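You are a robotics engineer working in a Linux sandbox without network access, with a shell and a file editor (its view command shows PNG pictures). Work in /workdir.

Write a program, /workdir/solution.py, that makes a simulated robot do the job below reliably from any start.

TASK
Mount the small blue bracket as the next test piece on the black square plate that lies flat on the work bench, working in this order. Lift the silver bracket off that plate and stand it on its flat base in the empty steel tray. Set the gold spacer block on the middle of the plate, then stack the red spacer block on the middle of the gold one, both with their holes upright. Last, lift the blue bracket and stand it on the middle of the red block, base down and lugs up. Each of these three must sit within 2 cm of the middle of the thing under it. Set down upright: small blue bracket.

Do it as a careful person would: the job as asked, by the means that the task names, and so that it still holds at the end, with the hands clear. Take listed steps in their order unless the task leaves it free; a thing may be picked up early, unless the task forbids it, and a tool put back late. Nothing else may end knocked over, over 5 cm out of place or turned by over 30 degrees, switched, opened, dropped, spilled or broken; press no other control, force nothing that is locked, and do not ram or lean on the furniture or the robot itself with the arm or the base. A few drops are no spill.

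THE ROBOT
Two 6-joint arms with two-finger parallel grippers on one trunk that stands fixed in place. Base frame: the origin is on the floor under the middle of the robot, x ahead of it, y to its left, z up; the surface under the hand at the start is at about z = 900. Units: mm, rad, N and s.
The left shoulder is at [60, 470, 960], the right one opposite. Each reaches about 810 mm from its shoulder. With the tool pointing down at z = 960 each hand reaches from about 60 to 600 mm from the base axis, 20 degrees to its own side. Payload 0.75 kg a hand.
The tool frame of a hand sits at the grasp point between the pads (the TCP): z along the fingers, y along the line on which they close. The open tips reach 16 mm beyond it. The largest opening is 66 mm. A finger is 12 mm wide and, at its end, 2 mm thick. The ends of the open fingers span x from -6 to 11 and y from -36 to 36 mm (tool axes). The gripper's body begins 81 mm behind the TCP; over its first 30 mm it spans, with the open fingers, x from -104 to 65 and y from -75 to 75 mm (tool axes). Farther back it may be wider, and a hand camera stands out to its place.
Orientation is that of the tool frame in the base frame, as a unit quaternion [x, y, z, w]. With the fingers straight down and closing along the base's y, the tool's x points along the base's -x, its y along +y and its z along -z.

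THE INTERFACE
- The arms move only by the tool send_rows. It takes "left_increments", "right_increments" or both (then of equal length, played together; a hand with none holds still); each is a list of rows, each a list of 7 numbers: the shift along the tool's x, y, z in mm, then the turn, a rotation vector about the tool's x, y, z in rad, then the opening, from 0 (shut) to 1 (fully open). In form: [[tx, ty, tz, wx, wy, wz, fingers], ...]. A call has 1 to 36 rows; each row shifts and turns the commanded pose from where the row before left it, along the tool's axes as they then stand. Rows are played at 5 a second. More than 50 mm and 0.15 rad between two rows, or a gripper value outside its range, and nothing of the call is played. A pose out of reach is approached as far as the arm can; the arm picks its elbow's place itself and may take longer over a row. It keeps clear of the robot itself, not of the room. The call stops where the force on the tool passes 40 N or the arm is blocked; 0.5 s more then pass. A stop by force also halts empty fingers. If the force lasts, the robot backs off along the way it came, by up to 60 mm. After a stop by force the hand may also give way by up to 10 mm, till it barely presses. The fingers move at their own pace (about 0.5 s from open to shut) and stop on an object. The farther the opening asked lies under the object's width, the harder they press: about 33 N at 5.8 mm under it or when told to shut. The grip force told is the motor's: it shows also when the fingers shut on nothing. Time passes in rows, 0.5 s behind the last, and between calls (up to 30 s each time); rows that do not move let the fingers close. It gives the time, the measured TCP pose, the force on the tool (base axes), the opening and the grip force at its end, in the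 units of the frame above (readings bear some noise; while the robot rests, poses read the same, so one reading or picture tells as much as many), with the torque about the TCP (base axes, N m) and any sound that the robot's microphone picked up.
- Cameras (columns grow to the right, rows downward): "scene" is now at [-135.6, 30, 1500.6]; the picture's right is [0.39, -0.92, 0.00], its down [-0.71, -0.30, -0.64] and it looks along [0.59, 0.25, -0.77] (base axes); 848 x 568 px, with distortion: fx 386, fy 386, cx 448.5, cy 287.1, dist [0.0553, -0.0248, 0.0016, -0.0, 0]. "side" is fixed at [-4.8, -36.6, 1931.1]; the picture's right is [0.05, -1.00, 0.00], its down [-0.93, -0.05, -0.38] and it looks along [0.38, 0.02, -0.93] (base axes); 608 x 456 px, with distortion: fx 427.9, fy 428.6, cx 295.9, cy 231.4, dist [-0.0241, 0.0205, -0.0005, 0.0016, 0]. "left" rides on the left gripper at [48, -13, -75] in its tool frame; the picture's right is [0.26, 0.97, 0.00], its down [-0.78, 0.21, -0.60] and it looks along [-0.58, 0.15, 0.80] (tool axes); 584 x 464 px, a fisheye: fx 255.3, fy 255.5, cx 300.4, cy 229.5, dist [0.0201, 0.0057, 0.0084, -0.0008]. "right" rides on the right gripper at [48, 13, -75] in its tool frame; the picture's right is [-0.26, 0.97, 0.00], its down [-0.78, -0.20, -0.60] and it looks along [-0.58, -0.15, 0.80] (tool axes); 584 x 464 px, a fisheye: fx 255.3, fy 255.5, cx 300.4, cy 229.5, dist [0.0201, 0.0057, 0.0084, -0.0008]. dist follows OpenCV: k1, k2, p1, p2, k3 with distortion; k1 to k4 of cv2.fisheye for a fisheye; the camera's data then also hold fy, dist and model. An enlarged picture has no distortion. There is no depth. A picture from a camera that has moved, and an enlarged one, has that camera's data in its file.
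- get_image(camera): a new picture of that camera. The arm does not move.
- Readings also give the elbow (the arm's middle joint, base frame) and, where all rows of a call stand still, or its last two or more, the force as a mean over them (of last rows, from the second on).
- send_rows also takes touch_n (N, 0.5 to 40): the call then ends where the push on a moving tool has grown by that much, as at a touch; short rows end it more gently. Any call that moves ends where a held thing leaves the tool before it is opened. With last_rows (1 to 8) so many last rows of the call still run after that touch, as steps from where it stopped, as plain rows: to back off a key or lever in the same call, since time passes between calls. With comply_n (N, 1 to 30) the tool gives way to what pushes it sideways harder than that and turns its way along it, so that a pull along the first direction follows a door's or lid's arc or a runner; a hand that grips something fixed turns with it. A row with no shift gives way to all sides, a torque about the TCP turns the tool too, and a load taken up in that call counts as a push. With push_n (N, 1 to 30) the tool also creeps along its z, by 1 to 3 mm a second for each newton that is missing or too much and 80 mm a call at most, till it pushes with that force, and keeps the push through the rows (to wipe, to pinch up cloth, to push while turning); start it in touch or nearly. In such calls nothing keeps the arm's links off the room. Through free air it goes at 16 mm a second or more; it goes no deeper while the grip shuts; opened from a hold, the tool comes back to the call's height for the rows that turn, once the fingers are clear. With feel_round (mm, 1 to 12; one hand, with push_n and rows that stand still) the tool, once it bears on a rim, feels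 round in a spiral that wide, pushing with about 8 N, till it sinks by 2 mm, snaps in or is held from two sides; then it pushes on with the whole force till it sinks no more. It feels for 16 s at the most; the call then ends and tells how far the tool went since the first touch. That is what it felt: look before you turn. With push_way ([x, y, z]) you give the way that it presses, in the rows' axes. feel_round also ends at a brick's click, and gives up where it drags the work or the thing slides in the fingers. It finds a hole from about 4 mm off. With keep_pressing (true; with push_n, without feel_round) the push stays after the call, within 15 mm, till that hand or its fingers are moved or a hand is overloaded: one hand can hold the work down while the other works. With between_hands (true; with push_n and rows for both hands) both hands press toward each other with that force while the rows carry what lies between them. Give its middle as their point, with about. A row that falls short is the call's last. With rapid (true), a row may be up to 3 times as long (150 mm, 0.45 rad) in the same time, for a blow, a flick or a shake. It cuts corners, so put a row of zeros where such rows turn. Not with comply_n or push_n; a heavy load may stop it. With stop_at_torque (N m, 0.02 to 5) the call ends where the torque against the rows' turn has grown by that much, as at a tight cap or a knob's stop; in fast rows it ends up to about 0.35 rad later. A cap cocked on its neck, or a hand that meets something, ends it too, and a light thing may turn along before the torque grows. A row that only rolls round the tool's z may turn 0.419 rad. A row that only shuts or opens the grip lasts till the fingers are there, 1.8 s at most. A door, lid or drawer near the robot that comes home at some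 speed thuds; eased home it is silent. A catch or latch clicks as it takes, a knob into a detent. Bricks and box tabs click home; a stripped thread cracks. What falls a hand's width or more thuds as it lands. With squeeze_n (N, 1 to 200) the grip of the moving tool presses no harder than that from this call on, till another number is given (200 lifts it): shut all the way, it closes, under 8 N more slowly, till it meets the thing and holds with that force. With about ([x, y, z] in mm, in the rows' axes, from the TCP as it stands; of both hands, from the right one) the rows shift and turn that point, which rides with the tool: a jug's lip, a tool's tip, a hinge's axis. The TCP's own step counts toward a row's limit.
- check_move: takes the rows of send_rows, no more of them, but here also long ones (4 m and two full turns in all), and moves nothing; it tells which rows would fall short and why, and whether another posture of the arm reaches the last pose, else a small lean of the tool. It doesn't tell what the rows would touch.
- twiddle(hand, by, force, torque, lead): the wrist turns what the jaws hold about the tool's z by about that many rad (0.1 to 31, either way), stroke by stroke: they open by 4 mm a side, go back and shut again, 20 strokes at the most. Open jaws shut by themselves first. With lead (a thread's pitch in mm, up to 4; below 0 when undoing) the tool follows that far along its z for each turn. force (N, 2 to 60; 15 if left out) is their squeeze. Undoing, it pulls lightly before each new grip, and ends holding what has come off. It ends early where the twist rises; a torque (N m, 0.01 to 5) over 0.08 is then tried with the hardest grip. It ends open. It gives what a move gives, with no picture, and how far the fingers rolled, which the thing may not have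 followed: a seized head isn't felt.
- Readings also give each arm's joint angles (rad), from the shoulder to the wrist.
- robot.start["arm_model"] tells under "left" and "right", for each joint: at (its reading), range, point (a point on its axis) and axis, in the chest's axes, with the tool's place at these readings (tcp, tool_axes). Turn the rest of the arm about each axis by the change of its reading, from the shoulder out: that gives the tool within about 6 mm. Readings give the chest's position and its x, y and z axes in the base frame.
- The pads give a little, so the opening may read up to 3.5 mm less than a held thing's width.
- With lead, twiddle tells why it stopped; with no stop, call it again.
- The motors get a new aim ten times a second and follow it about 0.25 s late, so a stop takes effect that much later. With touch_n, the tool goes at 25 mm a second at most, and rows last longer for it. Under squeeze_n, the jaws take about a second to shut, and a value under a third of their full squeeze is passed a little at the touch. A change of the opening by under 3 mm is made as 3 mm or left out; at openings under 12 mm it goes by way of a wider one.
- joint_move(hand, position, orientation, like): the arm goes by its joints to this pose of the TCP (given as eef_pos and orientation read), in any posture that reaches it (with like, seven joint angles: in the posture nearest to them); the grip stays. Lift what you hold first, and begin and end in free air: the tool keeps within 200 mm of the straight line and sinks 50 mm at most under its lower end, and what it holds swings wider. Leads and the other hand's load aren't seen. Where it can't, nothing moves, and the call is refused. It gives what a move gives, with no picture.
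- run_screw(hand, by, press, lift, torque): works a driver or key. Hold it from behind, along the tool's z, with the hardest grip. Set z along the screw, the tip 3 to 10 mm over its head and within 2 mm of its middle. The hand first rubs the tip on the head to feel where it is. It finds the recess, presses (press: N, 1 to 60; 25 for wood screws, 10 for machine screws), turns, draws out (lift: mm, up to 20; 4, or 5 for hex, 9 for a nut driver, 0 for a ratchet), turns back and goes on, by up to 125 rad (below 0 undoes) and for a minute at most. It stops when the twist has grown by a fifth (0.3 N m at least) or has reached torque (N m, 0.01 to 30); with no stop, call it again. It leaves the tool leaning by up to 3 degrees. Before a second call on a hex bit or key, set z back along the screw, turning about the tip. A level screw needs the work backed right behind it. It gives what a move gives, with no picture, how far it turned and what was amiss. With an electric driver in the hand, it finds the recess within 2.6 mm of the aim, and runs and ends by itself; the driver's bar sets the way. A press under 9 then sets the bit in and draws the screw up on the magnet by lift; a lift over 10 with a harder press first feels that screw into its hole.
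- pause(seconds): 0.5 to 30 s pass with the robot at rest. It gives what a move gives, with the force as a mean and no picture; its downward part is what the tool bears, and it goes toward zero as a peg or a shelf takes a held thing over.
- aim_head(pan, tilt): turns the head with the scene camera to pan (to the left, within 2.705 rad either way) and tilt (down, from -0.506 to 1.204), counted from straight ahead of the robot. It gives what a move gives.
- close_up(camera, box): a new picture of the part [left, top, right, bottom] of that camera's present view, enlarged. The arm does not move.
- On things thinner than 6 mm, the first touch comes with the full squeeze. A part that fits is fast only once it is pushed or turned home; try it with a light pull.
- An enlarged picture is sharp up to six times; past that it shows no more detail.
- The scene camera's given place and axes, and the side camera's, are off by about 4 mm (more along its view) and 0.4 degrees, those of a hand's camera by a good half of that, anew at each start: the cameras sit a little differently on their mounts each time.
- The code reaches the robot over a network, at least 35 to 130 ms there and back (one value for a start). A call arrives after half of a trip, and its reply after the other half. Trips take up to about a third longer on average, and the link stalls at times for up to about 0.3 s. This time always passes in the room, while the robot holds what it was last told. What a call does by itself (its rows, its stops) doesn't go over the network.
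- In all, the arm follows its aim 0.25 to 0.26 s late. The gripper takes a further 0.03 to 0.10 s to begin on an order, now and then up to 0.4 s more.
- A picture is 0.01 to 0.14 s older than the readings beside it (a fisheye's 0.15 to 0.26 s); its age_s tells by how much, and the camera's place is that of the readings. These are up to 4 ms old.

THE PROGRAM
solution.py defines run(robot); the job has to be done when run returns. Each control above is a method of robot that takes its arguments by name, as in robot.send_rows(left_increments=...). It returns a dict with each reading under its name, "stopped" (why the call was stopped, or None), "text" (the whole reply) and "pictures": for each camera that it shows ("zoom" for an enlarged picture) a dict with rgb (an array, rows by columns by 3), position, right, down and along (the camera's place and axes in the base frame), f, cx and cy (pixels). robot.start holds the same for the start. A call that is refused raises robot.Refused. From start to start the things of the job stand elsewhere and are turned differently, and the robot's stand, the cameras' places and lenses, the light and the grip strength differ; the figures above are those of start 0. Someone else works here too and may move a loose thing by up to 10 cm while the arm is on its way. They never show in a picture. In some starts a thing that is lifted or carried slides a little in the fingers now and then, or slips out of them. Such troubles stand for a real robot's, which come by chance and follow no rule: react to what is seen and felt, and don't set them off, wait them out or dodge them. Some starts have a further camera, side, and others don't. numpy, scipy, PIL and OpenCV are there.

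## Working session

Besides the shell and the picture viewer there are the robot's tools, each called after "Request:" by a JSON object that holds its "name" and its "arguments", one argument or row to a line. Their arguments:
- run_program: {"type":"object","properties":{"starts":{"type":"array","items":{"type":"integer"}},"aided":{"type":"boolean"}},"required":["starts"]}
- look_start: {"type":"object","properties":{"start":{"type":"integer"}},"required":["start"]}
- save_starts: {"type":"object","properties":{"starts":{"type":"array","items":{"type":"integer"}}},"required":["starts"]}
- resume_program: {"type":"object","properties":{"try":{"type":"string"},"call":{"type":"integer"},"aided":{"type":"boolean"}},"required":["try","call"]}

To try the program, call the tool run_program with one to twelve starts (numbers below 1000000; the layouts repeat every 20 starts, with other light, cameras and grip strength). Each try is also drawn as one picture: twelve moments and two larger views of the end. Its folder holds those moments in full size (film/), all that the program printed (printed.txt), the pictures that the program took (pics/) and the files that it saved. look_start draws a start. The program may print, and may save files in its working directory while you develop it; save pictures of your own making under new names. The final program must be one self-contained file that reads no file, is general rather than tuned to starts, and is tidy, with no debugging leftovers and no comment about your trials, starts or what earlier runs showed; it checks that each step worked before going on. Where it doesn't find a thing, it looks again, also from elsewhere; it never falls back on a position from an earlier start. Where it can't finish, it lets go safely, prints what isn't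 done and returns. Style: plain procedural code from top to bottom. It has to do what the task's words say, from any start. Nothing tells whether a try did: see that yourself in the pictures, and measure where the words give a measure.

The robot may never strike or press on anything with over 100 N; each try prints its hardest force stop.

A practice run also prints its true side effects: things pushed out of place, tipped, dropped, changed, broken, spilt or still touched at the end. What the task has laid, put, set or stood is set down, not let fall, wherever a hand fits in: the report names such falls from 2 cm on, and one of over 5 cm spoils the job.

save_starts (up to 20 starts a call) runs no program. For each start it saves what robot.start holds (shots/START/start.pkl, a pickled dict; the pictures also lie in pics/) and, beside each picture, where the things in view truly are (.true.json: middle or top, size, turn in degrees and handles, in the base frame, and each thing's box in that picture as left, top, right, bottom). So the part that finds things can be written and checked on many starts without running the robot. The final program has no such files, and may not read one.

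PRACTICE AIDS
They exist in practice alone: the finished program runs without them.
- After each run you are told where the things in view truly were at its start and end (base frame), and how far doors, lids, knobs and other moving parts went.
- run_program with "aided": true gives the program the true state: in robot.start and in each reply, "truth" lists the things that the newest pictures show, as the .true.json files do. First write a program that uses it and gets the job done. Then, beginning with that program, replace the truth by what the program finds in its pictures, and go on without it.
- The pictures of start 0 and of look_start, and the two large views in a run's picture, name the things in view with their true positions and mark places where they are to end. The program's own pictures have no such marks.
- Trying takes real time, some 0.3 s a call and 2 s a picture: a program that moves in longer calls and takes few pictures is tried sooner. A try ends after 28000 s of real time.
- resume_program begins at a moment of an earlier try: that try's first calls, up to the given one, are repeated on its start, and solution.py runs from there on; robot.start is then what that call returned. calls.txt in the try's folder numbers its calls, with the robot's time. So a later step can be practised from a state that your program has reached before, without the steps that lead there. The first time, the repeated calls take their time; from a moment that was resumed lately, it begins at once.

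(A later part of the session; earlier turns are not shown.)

```bash
cd /workdir && cat vis.py
```

```text
"""Moves the silver bracket to the tray, then stacks the gold block, the red block and the blue bracket on the plate.

The things are found by matching the edges of their known shapes in the head camera's pictures. Near a thing, the
hand's camera tells where the hand truly is and how it holds. After each move the bench is looked over again, and
the next move is chosen from what is seen. Units are mm and rad; a pose is a 4 x 4 matrix in the base frame.
"""
from contextlib import suppress

import cv2
import numpy as np
from scipy.spatial import ConvexHull
from scipy.spatial.transform import Rotation

# The job: each thing with what it is to stand on, in order.
STEPS = (("silver", "tray"), ("gold", "plate"), ("red", "gold"), ("blue", "red"))
TITLES = dict(silver="silver bracket", tray="steel tray", gold="gold block", plate="black plate",
              red="red block", blue="blue bracket")
LOOSE = ("silver", "gold", "red", "blue")
BLOCKS = ("gold", "red")
GREY = ("plate", "tray", "silver")
ROUNDS = 24
MOST_SETBACKS = 6  # in a row

# The bench, and a map of it in square cells.
UP = np.array([0.0, 0.0, 1.0])
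BENCH = 900.0
TRAY_FLOOR = 4.0
CELL = 4.0
MAP = np.dstack(np.meshgrid(np.arange(160, 720, CELL), np.arange(-660, 660, CELL), [BENCH + 10], indexing="ij"))

# Seeing. A thing's support is the share of its expected edges that a picture shows.
SURE = dict(blue=0.6, red=0.6, gold=0.55, plate=0.6, tray=0.55, silver=0.55)  # support, in the order of search
MATCHED, GONE = 0.4, 0.22  # support in a hand's picture
ATTITUDES = Rotation.from_rotvec([[0, 0, 0], [np.pi / 2, 0, 0], [0, 0.35, 0], [0.3, 0, 0]]).as_matrix()
DOUBT_FIRST, DOUBT_MOVED, DOUBT_NEAR = np.array([[12, 0.07], [7, 0.025], [2, 0.01]])  # of the hand's place and turn

# The arms.
DOWN = np.diag([-1.0, 1.0, -1.0])  # the tool's axes with the fingers straight down
HEADINGS = np.radians(np.arange(-180, 180, 10))
LEANS = np.radians(np.arange(-45, 51, 5))
REACH = 0.965  # of the stretched arm
SLACK = np.array([0.019, 0.008])  # of shoulder and elbow
SAG = np.array([4.6e-5, 2e-5])  # of shoulder and elbow, for each mm of lever
MOST_LAG = np.array([8, 8, 8, 0.04, 0.04, 0.04])
FULL_OPENING, EMPTY = 66.0, 4.0
LUG_LENGTH = 29.0
TIP_GAP = dict(gold=7.0, red=7.0, silver=9.0, blue=9.0)  # between the fingertips and what the thing stands on
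CLUTTER = 4.0  # the height that is allowed for small things on the bench
MARGIN = 30.0  # under a carried thing, which may slide down in the fingers
RELAY_COST = 5.0


class Trouble(Exception):
    """A step did not go as planned."""


# ---------------------------------------------------------------- poses

def turn(vector):
    return Rotation.from_rotvec(vector).as_matrix()


def turn_of(matrix):
    return Rotation.from_matrix(matrix).as_rotvec()


def pose(axes, place):
    out = np.eye(4)
    out[:3, :3], out[:3, 3] = axes, place
    return out


def apply(frame, points):
    return points @ frame[:3, :3].T + frame[:3, 3]


def shifted(frame, by):
    return pose(frame[:3, :3], frame[:3, 3] + by)


def upright(place):
    return pose(np.eye(3), place)


def first(pair):
    return pair[0]


def unit(v):
    return v / np.maximum(np.linalg.norm(v, axis=-1, keepdims=True), 1e-9)


# ---------------------------------------------------------------- shapes

def edge(a, b, face1, face2, smooth=False, pitch=2.5):
    """Samples of an edge: point, direction, the two faces' normals, and whether it shows only in outline."""
    count = max(1, int(round(np.linalg.norm(b - a) / pitch)))
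    return [np.r_[a + (b - a) * (i + 0.5) / count, unit(b - a), face1, face2, smooth] for i in range(count)]


def ring(middle, radius, normal):
    u = unit(np.cross(normal, [0.6, 0.5, 0.3]))
    v = np.cross(normal, u)
    return [np.r_[middle + radius * (u * np.cos(a) + v * np.sin(a)), v * np.cos(a) - u * np.sin(a), normal, normal, 0]
            for a in np.arange(10) * np.pi / 5]


def prism(outline, along, pitch=2.5):
    """Edges and corners of a convex outline swept by a vector."""
    outline, along = np.array(outline, float), np.array(along, float)
    axis = unit(along)
    ahead = np.roll(outline, -1, 0)
    sides = unit(np.cross(ahead - outline, axis))
    sides *= np.sign(sides[0] @ (outline[0] - outline.mean(0)))
    edges = []
    for i, (a, b) in enumerate(zip(outline, ahead)):
        edges += edge(a, b, sides[i], -axis, pitch=pitch) + edge(a + along, b + along, sides[i], axis, pitch=pitch)
        edges += edge(a, a + along, sides[i], sides[i - 1], sides[i] @ sides[i - 1] > 0.7, pitch)
    return edges, np.vstack([outline, outline + along])


def box(x, y, low, high, pitch=2.5):
    return prism([[x, y, low], [-x, y, low], [-x, -y, low], [x, -y, low]], [0, 0, high - low], pitch)


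def shape(size, edges, solids, chamfer=0.0):
    edges = np.array(edges).reshape(-1, 13)
    sharp = (edges[:, 6:9] * edges[:, 9:12]).sum(1) < 0.5
    edges[sharp, :3] -= chamfer * (edges[sharp, 6:9] + edges[sharp, 9:12])
    return dict(size=np.array(size, float), edges=edges, solids=solids, corners=np.vstack(solids),
                planes=[np.unique(ConvexHull(s).equations.round(4), axis=0) for s in solids])


def block_shape():
    edges, solid = box(20, 20, -12.5, 12.5)
    return shape([40, 40, 25], edges + ring(12.5 * UP, 3.3, UP) + ring(-12.5 * UP, 3.3, -UP), [solid], 0.45)


def bracket_shape():
    edges, base = box(35, 14, -19, -11)
    solids = [base]
    arc = [(14 * np.cos(a), 5 + 14 * np.sin(a)) for a in np.linspace(0, np.pi, 11)]
    for side in (-1, 1):
        lug_edges, lug = prism([[x, 7.2 * side, z] for x, z in [(17, -11)] + arc + [(-17, -11)]], [0, 6.8 * side, 0])
        out = np.array([0.0, side, 0.0])
        edges += lug_edges + ring(14 * out + 5 * UP, 4.5, out) + ring(7.2 * out + 5 * UP, 4.5, -out)
        edges += ring(np.array([26.0 * side, 0, -11]), 2.75, UP)
        solids.append(lug)
    return shape([70, 28, 38], edges, solids, 0.2)


def plate_shape():
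    edges, solid = box(40, 40, -2.5, 2.5, 3.5)
    return shape([80, 80, 5], edges, [solid], 0.1)


def tray_shape():
    rim = [[sx * 91 + 9 * np.cos(a), sy * 53.5 + 9 * np.sin(a), -9.7]
           for k, (sx, sy) in enumerate([(1, 1), (-1, 1), (-1, -1), (1, -1)])
           for a in (k + np.arange(4) / 3) * np.pi / 2]
    edges, _ = prism(rim, [0, 0, 20.7], 7)
    walls = [box(100, 1.5, -11, 11)[1] + [0, 61 * s, 0] for s in (-1, 1)]
    walls += [box(1.5, 62.5, -11, 11)[1] + [98.5 * s, 0, 0] for s in (-1, 1)]
    return shape([200, 125, 22], edges, [w * [0.97, 0.97, 1] for w in walls], 0.5)


def finger_shape(side):
    """The room that a finger takes in a picture, measured from its pad."""
    tip, knuckle, boss, root = ([[x, side * y, z] for x in xs for y in ys] for xs, ys, z in (
        ((-8, 13), (0.5, 6), 18), ((-10, 24), (0.5, 24), -33), ((-10, 28), (10, 36), -36), ((-12, 28), (2, 40), -80)))
    return shape([0, 0, 0], [], [np.array(tip + knuckle, float), np.array(knuckle + boss + root, float)])


SHAPES = dict(gold=block_shape(), red=block_shape(), silver=bracket_shape(), blue=bracket_shape(),
              plate=plate_shape(), tray=tray_shape(), finger1=finger_shape(1), finger2=finger_shape(-1))


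# ---------------------------------------------------------------- pictures

def view(picture, fix):
    """A picture with its camera's corrected pose and its colour gradients."""
    light = np.log(picture["rgb"].astype(np.float32) + 20)
    red, green, blue = cv2.split(cv2.GaussianBlur(light, (0, 0), 1.0))
    tones = cv2.merge([(red + green + blue) / 3, red - green, 0.7 * ((red + green) / 2 - blue)])
    axes = np.array([picture["right"], picture["down"], picture["along"]], float).T
    return dict(picture, fix=fix, frame=fix @ pose(Rotation.from_matrix(axes).as_matrix(), picture["position"]),
                gx=cv2.Sobel(tones, cv2.CV_32F, 1, 0, scale=1 / 8), gy=cv2.Sobel(tones, cv2.CV_32F, 0, 1, scale=1 / 8))


def project(pic, points):
    q = (points - pic["frame"][:3, 3]) @ pic["frame"][:3, :3]
    x, y, z = q[..., 0], q[..., 1], q[..., 2]
    k = pic.get("dist", np.zeros(5))
    if pic.get("model") == "fisheye":
        r = np.maximum(np.hypot(x, y), 1e-9)
        a = np.minimum(np.arctan2(r, z), 1.5)
        a2 = a * a
        scale = a * (1 + a2 * (k[0] + a2 * (k[1] + a2 * (k[2] + a2 * k[3])))) / r
        x, y = x * scale, y * scale
    else:
        x, y = x / np.maximum(z, 1), y / np.maximum(z, 1)
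        r2 = np.minimum(x * x + y * y, 2.5)
        scale = 1 + r2 * (k[0] + r2 * (k[1] + r2 * k[4]))
        x, y = (x * scale + 2 * k[2] * x * y + k[3] * (r2 + 2 * x * x),
                y * scale + 2 * k[3] * x * y + k[2] * (r2 + 2 * y * y))
    return np.stack([pic["cx"] + pic["f"] * x, pic["cy"] + pic.get("fy", pic["f"]) * y], -1)


def sample(image, uv):
    flat = uv.reshape(len(uv), -1, 2).astype(np.float32)
    out = cv2.remap(image, flat, None, cv2.INTER_LINEAR, borderMode=cv2.BORDER_CONSTANT)
    return out.reshape(uv.shape[:-1] + image.shape[2:])


def screened(eye, points, name, frame):
    """Which points the named thing hides from the eye."""
    back = np.linalg.inv(frame)
    eye, points = apply(back, eye), apply(back, points)
    out = np.zeros(len(points), bool)
    for planes in SHAPES[name]["planes"]:
        start = planes[:, :3] @ eye + planes[:, 3] + 0.7
        slope = (points - eye) @ planes[:, :3].T
        meet = -start / np.where(np.abs(slope) < 1e-9, 1e-9, slope)
        enter = np.where(slope < 0, meet, 0).max(1)
        leave = np.where(slope >= 0, meet, 1).min(1)
        out |= enter < np.minimum(leave, 1)
    return out


def seen_edges(pic, name, things):
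    """The edge samples of a thing that the camera sees: points, normals in the picture and weights."""
    frame, eye = things[name], pic["frame"][:3, 3]
    e = SHAPES[name]["edges"]
    points, axes = apply(frame, e[:, :3]), frame[:3, :3]
    to_eye = unit(eye - points) @ axes
    facing1, facing2 = (e[:, 6:9] * to_eye).sum(1), (e[:, 9:12] * to_eye).sum(1)
    outline = (facing1 > 0) != (facing2 > 0)
    keep = outline | (np.minimum(facing1, facing2) > 0.15) & (e[:, 12] == 0)
    points, ways, outline = points[keep], e[keep, 3:6] @ axes.T, outline[keep]
    uv = project(pic, points)
    tangents = project(pic, points + 0.5 * ways) - uv
    height, width = pic["rgb"].shape[:2]
    keep = (uv > 4).all(1) & (uv < [width - 5, height - 5]).all(1)
    for other, other_frame in things.items():
        keep &= ~screened(eye, points, other, other_frame)
    if pic.get("model") == "fisheye":
        keep &= np.hypot(*(uv - [pic["cx"], pic["cy"]]).T) < 1.12 * pic["f"]
    length = np.linalg.norm(tangents, axis=1)
    weight = np.where(outline, 1.0, 0.6) * length / max(length.max(initial=0), 1e-9)
    return points[keep], unit(tangents[keep] @ [[0, 1], [-1, 0]]), weight[keep]


def strength(gx, gy, nx, ny):
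    """From 0 to 1: how much the gradients look like an edge with this normal."""
    across = ((gx * nx + gy * ny) ** 2).sum(-1)
    whole = (gx * gx + gy * gy).sum(-1) + 1e-9
    return (across / whole) ** 3 * across / (across + 0.03 ** 2), across


def tones_for(pic, name, things):
    """The weights of brightness and hues. From close by, only hue tells the tray's outline from its shiny bands."""
    close = name == "tray" and np.linalg.norm((pic["frame"] - things[name])[:3, 3]) < 230
    return np.float32([0, 1, 1.5] if close else [1, 1, 1])


def find_edges(pic, tones, uv, normals, reach):
    """For each sample, the offset along its normal to the likeliest edge, and that edge's strength."""
    steps = np.arange(-reach - 1, reach + 1.01, 0.5)
    line = uv[:, None] + normals[:, None] * steps[:, None]
    power, across = strength(tones * sample(pic["gx"], line), tones * sample(pic["gy"], line),
                             normals[:, 0, None, None], normals[:, 1, None, None])
    peak = (across[:, 1:-1] >= across[:, :-2]) & (across[:, 1:-1] > across[:, 2:])
    worth = peak * power[:, 1:-1] * across[:, 1:-1] ** 0.15 * np.exp(-0.5 * (steps[1:-1] / (0.7 * reach)) ** 2)
    best, rows = worth.argmax(1) + 1, np.arange(len(uv))
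    a, b, c = across[rows, best - 1], across[rows, best], across[rows, best + 1]
    fine = np.clip(0.5 * (a - c) / np.minimum(a - 2 * b + c, -1e-12), -0.5, 0.5)
    return steps[best] + 0.5 * fine, power[rows, best] * (worth.max(1) > 0)


def edge_maps(pic, spread, tones=1):
    """For eight edge directions, how near each pixel is to such an edge."""
    maps = []
    kernel = cv2.getStructuringElement(cv2.MORPH_ELLIPSE, (2 * spread + 1,) * 2)
    for a in np.arange(8) * np.pi / 8:
        power = strength(tones * pic["gx"], tones * pic["gy"], np.float32(np.cos(a)), np.float32(np.sin(a)))[0]
        maps.append(cv2.GaussianBlur(cv2.dilate(power, kernel), (0, 0), 0.5 + spread / 2))
    return np.array(maps)


def shift_scores(pic, maps, edges, shifts):
    """How well the edge samples match the picture when moved by each of the shifts."""
    points, normals, weight = edges
    uv = np.rint(project(pic, points + shifts[:, None])).astype(int)
    way = np.rint(np.arctan2(normals[:, 1], normals[:, 0]) * 8 / np.pi).astype(int) % 8
    hits = maps[way, uv[..., 1].clip(0, maps.shape[1] - 1), uv[..., 0].clip(0, maps.shape[2] - 1)]
    return hits @ weight / max(weight.sum(), 1e-9)


def grid(*ranges):
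    return np.stack(np.meshgrid(*ranges), -1).reshape(-1, len(ranges))


def support(pic, name, things):
    """The share of a thing's expected edges that the picture shows, and how much of it is in view."""
    points, normals, weight = seen_edges(pic, name, things)
    if len(points) < 8:
        return 0.0, 0.0
    offset, power = find_edges(pic, tones_for(pic, name, things), project(pic, points), normals, 3)
    return float(weight @ (power * np.exp(-(offset / 2.0) ** 4)) / weight.sum()), float(weight.sum())


def fit(pic, things, groups, reaches, judged=None):
    """Moves groups of things until their edges lie on the picture's.

    A group is (names, frame, sigmas): its things move as one, and sigmas tells how far
    they may be expected to move along and about each axis of the frame."""
    things = dict(things)
    names = judged or [n for n in things if any(n in g[0] for g in groups)]
    prior = 1 / np.maximum(np.concatenate([g[2] for g in groups]), 1e-6)
    total = np.zeros(len(prior))
    for reach in reaches:
        rows, offsets, weights = [], [], []
        for name in names:
            points, normals, weight = seen_edges(pic, name, things)
            if len(points) < 8:
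                continue
            uv = project(pic, points)
            offset, power = find_edges(pic, tones_for(pic, name, things), uv, normals, reach)
            slope = np.stack([((project(pic, points + 0.1 * d) - uv) * normals).sum(1) / 0.1 for d in np.eye(3)], 1)
            rows.append(np.hstack([np.c_[slope @ f[:3, :3], np.cross(points - f[:3, 3], slope) @ f[:3, :3]]
                                   * (name in members) for members, f, _ in groups]))
            offsets.append(offset)
            weights.append(weight * power)
        if not rows:
            break
        rows, offsets, weights = np.vstack(rows), np.concatenate(offsets), np.concatenate(weights)
        step = np.zeros(len(prior))
        for scale in (0.6 * reach, 0.4 * reach, 0.3 * reach, 0.25 * reach):
            w = 0.1 * weights / (1 + ((offsets - rows @ step) / max(scale, 0.8)) ** 2) ** 2
            step = np.linalg.solve(rows.T @ (rows * w[:, None]) + np.diag(prior ** 2),
                                   rows.T @ (w * offsets) - prior ** 2 * total)
        total += step
        for (members, f, _), part in zip(groups, step.reshape(-1, 6)):
            for name in members:
                things[name] = f @ pose(turn(part[3:]), part[:3]) @ np.linalg.inv(f) @ things[name]
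    return things


# ---------------------------------------------------------------- finding things with the head camera

def corners(name, frame):
    return apply(frame, SHAPES[name]["corners"])


def surface(name, frame):
    """The height at which something put on this thing rests."""
    heights = corners(name, frame)[:, 2]
    return heights.min() + TRAY_FLOOR if name == "tray" else heights.max()


def lies_over(point, name, frame, margin=0.0):
    """Whether a point, seen from above, is at least margin inside the thing's outline."""
    outline = cv2.convexHull(corners(name, frame)[:, :2].astype(np.float32))
    return cv2.pointPolygonTest(outline, (float(point[0]), float(point[1])), True) >= margin


def along_ray(eye, point, height):
    return eye + (point - eye) * (height - eye[2]) / (point[2] - eye[2])


def map_cell(points):
    return (points[..., 1::-1] - MAP[0, 0, 1::-1]) / CELL


def tones_at(pic, points):
    """Brightness, redness and blueness at these points, on a log scale."""
    light = np.log(sample(cv2.GaussianBlur(pic["rgb"].astype(np.float32), (0, 0), 0.6), project(pic, points)) + 10)
    return np.stack([light.mean(-1), light[..., 0] - light[..., 1], light[..., 2] - light[..., 1]], -1)


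def colour_classes(tones):
    """What each point may belong to, from its tones less those of the bench."""
    bright, red, blue = np.moveaxis(tones, -1, 0)
    grey = (np.abs(red) < 0.15) & (blue > 0.2) & (blue < 0.85)
    bench = (np.abs(red) < 0.08) & (np.abs(blue) < 0.2) & (bright > -0.55) & (bright < 0.3)
    return dict(red=red > 0.6, blue=(blue > 0.85) & (red < 0.1), bench=bench, tray=grey,
                gold=(red < 0.6) & ((red > 0.1) | (bright > 0.2) & (red > 0.035)),
                plate=0.5 * ~bench + 0.5 * (grey & (bright < -0.5)),
                silver=(np.abs(red) < 0.15) & (blue < 0.85) & ~bench)


def covered(whole, things):
    """The cells of the map that these things hide from the camera."""
    cells = np.zeros(MAP.shape[:2], np.uint8)
    for name, frame in things.items():
        shadow = np.array([along_ray(whole["frame"][:3, 3], p, BENCH + 10) for p in corners(name, frame)])
        outline = cv2.convexHull(np.rint(map_cell(shadow)).astype(np.int32))
        cv2.polylines(cv2.fillConvexPoly(cells, outline, 1), [outline], True, 1, 5)
    return cells > 0


def likely_places(whole, name, things):
    """Places on the bench where a patch of the thing's colour and size stands out, the best first."""
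    half = SHAPES[name]["size"][:2] / 2 + SHAPES[name]["size"][2] / 6
    span = int((np.hypot(*half) + 20) / CELL)
    x, y = np.mgrid[-span:span + 1, -span:span + 1] * CELL
    rivals = {n: frame for n, frame in things.items() if name == "silver" or name in GREY and n not in LOOSE}
    wanted = 1.0 * whole["classes"][name] * ~covered(whole, rivals)
    unwanted = 1.5 * ~(whole["classes"]["bench"] | covered(whole, things)) if name in GREY else wanted
    best = np.zeros(MAP.shape[:2])
    for a in np.arange(12) * np.pi / 12:
        along, across = x * np.cos(a) + y * np.sin(a), y * np.cos(a) - x * np.sin(a)
        out = np.maximum(np.abs(along) - half[0], np.abs(across) - half[1])
        inner, border = out < 0, (out > 5) & (out < 20)
        score = cv2.filter2D(wanted, -1, inner / inner.sum()) - cv2.filter2D(unwanted, -1, border / border.sum())
        best = np.maximum(best, score)
    places = []
    while len(places) < 4 and best.max() > 0.2:
        places.append(MAP[np.unravel_index(best.argmax(), best.shape)])
        best[np.linalg.norm(MAP - places[-1], axis=-1) < 50] = 0
    return places


def overview(robot, camera, fix):
    """A whole picture, with the bench's tone and the colour classes over the map of the bench."""
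    whole = view(robot.get_image(camera=camera)["pictures"][camera], fix)
    tones = tones_at(whole, MAP)
    bench = np.median(tones[(np.abs(MAP[..., 0] - 430) < 120) & (np.abs(MAP[..., 1]) < 300)], axis=0)
    return dict(whole, camera=camera, bench=bench, classes=colour_classes(tones - bench))


def close_up(robot, whole, point):
    height, width = whole["rgb"].shape[:2]
    ends = project(whole, point + np.outer([-160, 160], whole["frame"][:3, 0]))
    half = np.clip(np.linalg.norm(ends[1] - ends[0]) / 2, 30, width / 2) * np.array([1, height / width])
    middle = np.clip(project(whole, point), half, [width, height] - half)
    part = np.r_[middle - half, middle + half].astype(int).tolist()
    picture = robot.close_up(camera=whole["camera"], box=part)["pictures"]["zoom"]
    return dict(view(picture, whole["fix"]), bench=whole["bench"])


def halved(pic):
    rgb = cv2.resize(pic["rgb"], None, fx=0.5, fy=0.5, interpolation=cv2.INTER_AREA)
    return view(dict(pic, rgb=rgb, f=pic["f"] / 2, cx=pic["cx"] / 2 - 0.25, cy=pic["cy"] / 2 - 0.25), pic["fix"])


def refit(pic, name, frame, things, give):
    """Fits a thing whose distance from the camera is not known. Gives its likeness and its pose."""
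    sight = unit(frame[:3, 3] - pic["frame"][:3, 3])
    across = unit(np.cross(sight, UP))
    ray = pose(np.array([across, np.cross(sight, across), sight]).T, frame[:3, 3])
    groups = [([name], ray, [5, 5, 10, 0, 0, 0]), ([name], upright(frame[:3, 3]), [0, 0, 0, give, give, 0.2])]
    things = fit(pic, {**things, name: frame}, groups, (9, 7, 5, 4, 3, 3))
    return likeness(pic, name, things), things[name]


def matches(pic, name, around, radius, attitude, things):
    """Poses near a place at which the thing's edges match the picture, each after its likeness."""
    small = halved(pic)
    maps, eye, size = edge_maps(small, 2), pic["frame"][:3, 3], SHAPES[name]["size"]
    shifts = grid(*[np.arange(-radius, radius + 1, 2.5)] * 2, [0])
    flat = attitude[2, 2] == 1
    period = np.pi * (2 if not flat else 0.5 if size[0] == size[1] else 1)
    levels = (2, 28, 54) if flat and name in ("gold", "red", "blue") else (0,)
    for level in levels:
        middle = along_ray(eye, around, BENCH + level + np.abs(attitude[2]) @ size / 2)
        trials = []
        for yaw in np.linspace(0, period, int(period * np.hypot(*size[:2]) / 11), endpoint=False):
            frame = pose(turn(yaw * UP) @ attitude, middle)
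            edges = seen_edges(small, name, {**(things if radius < 40 else {}), name: frame})
            if len(edges[0]) >= 20:
                scores = shift_scores(small, maps, [e[::1 + len(e) // 90] for e in edges], shifts)
                trials.append((scores.max(), shifted(frame, shifts[scores.argmax()])))
        for _, frame in sorted(trials, key=first)[-2 if len(levels) > 1 else -4:]:
            yield refit(pic, name, frame, things, 0.03 if flat else 0.1)


def rocked(pic, name, match, things):
    """Improves the match of a thing that may lean on something, by tipping it each way in turn."""
    for _ in range(3):
        tips = [refit(pic, name, match[1] @ pose(turn(angle * axis), 0), things, 0.1)
                for axis in np.eye(3) for angle in (-0.24, -0.12, 0.12, 0.24)]
        if max(tips, key=first)[0] < match[0] + 0.03:
            break
        match = max(tips, key=first)
    return match


def likeness(pic, name, things):
    """How far the picture shows the thing, as a multiple of what makes it sure; nothing if it cannot be the thing."""
    points, frame = seen_edges(pic, name, things)[0], things[name]
    middle, others = frame[:3, 3], [n for n in things if n != name]
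    if len(points) < 8 or any(np.linalg.norm(things[n][:3, 3] - middle) < 14 for n in others if {n, name} < set(LOOSE)):
        return 0.0
    outward = unit(points - middle)
    inside, outside = (colour_classes(tones_at(pic, points + by * outward) - pic["bench"]) for by in (-2.5, 12))
    alone = not any(lies_over(middle, n, things[n], -25) for n in others)
    if inside[name].mean() < 0.3 or name in GREY and alone and outside["bench"].mean() < 0.4:
        return 0.0
    share, amount = support(pic, name, things)
    in_view = min(amount / (0.24 * len(SHAPES[name]["edges"])), 1)
    return share / SURE[name] * in_view * (1.0 if np.abs(frame[2, :3]).max() > 0.99 else 0.85)


def recognise(robot, whole, name, things):
    """Looks closely at where the thing was last. Gives its pose and the picture if it is still there."""
    pic = close_up(robot, whole, things[name][:3, 3])
    things = fit(pic, things, [([name], upright(things[name][:3, 3]), [3, 3, 0, 0, 0, 0.08])], (14, 10, 7, 5, 4, 3, 3))
    return (things[name], pic) if likeness(pic, name, things) > 0.85 else None


def search(robot, whole, name, found, enough):
    """Looks closely at the likely places in turn. Gives the thing's pose and the picture that shows it, or None."""
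    things = {n: frame for n, (frame, _) in found.items()}
    places = [(place, 25) for place in likely_places(whole, name, things)]
    if name == "silver":
        places = [(things[n][:3, 3], radius) for n, radius in (("plate", 40), ("tray", 110)) if n in things] + places
    for upper, under in STEPS[2:]:
        if under == name and upper in things and things[upper][2, 3] > BENCH + 30:
            places.insert(0, (things[upper][:3, 3] - (SHAPES[upper]["size"] + SHAPES[name]["size"]) * UP / 2, 12.5))
    best = (enough, None, None)
    for around, radius in places:
        pic, here = close_up(robot, whole, around), (0.0, None)
        for attitude in ATTITUDES if name in LOOSE else ATTITUDES[:1]:
            here = max(here, *matches(pic, name, around, radius, attitude, things), here, key=first)
            if here[0] > 1 and np.abs(attitude[2]).max() > 0.99:
                break
        else:
            if name in LOOSE and here[0] > 0:
                here = rocked(pic, name, here, things)
        best = max(best, (*here, pic), key=first)
        if best[0] > 1:
            break
    return best[1:] if best[0] > enough else None


def levelled(axes):
    """The nearest attitude that lies flat on a face, unless the thing plainly leans."""
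    k = np.abs(axes[2]).argmax()
    way = np.cross(axes[:, k] * np.sign(axes[2, k]), UP)
    return turn(way) @ axes if np.linalg.norm(way) < 0.12 else axes


def bring_to_rest(found, head):
    """One camera leaves the distance open; each thing is moved along its ray until it rests on something."""
    def order(name):
        return name in LOOSE, np.linalg.norm(along_ray(head, found[name][0][:3, 3], BENCH) - head)

    things = {}
    for name in sorted(found, key=order):
        frame, pic = found[name]
        eye, axes = pic["frame"][:3, 3], levelled(frame[:3, :3])
        ends = corners(name, pose(axes, 0))
        above = -ends[:, 2].min()
        foot = ends[ends[:, 2] < 2 - above].mean(0)
        middle = along_ray(eye, frame[:3, 3], BENCH + above)
        for other in sorted(things, key=lambda n: surface(n, things[n])):
            raised = along_ray(eye, frame[:3, 3], surface(other, things[other]) + above)
            merely_behind = raised[2] > frame[2, 3] + 13 and not lies_over(middle, other, things[other], -15)
            if name in LOOSE and lies_over(raised + foot, other, things[other]) and not merely_behind:
                middle = raised
        things[name] = pose(axes, middle)
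    for name, (_, pic) in found.items():
        things = fit(pic, things, [([name], upright(things[name][:3, 3]), [3, 3, 0, 0, 0, 0.1])], (4, 3, 3))
    return things


def room_map(whole, things):
    """For each cell of the map, the distance to the bench's edge or to anything on it but the known things."""
    free = (whole["classes"]["bench"] | covered(whole, things)).astype(np.uint8)
    free = np.pad(cv2.medianBlur(free, 3)[1:-1, 1:-1], 1)
    return CELL * cv2.distanceTransform(free, cv2.DIST_L2, 5)
```

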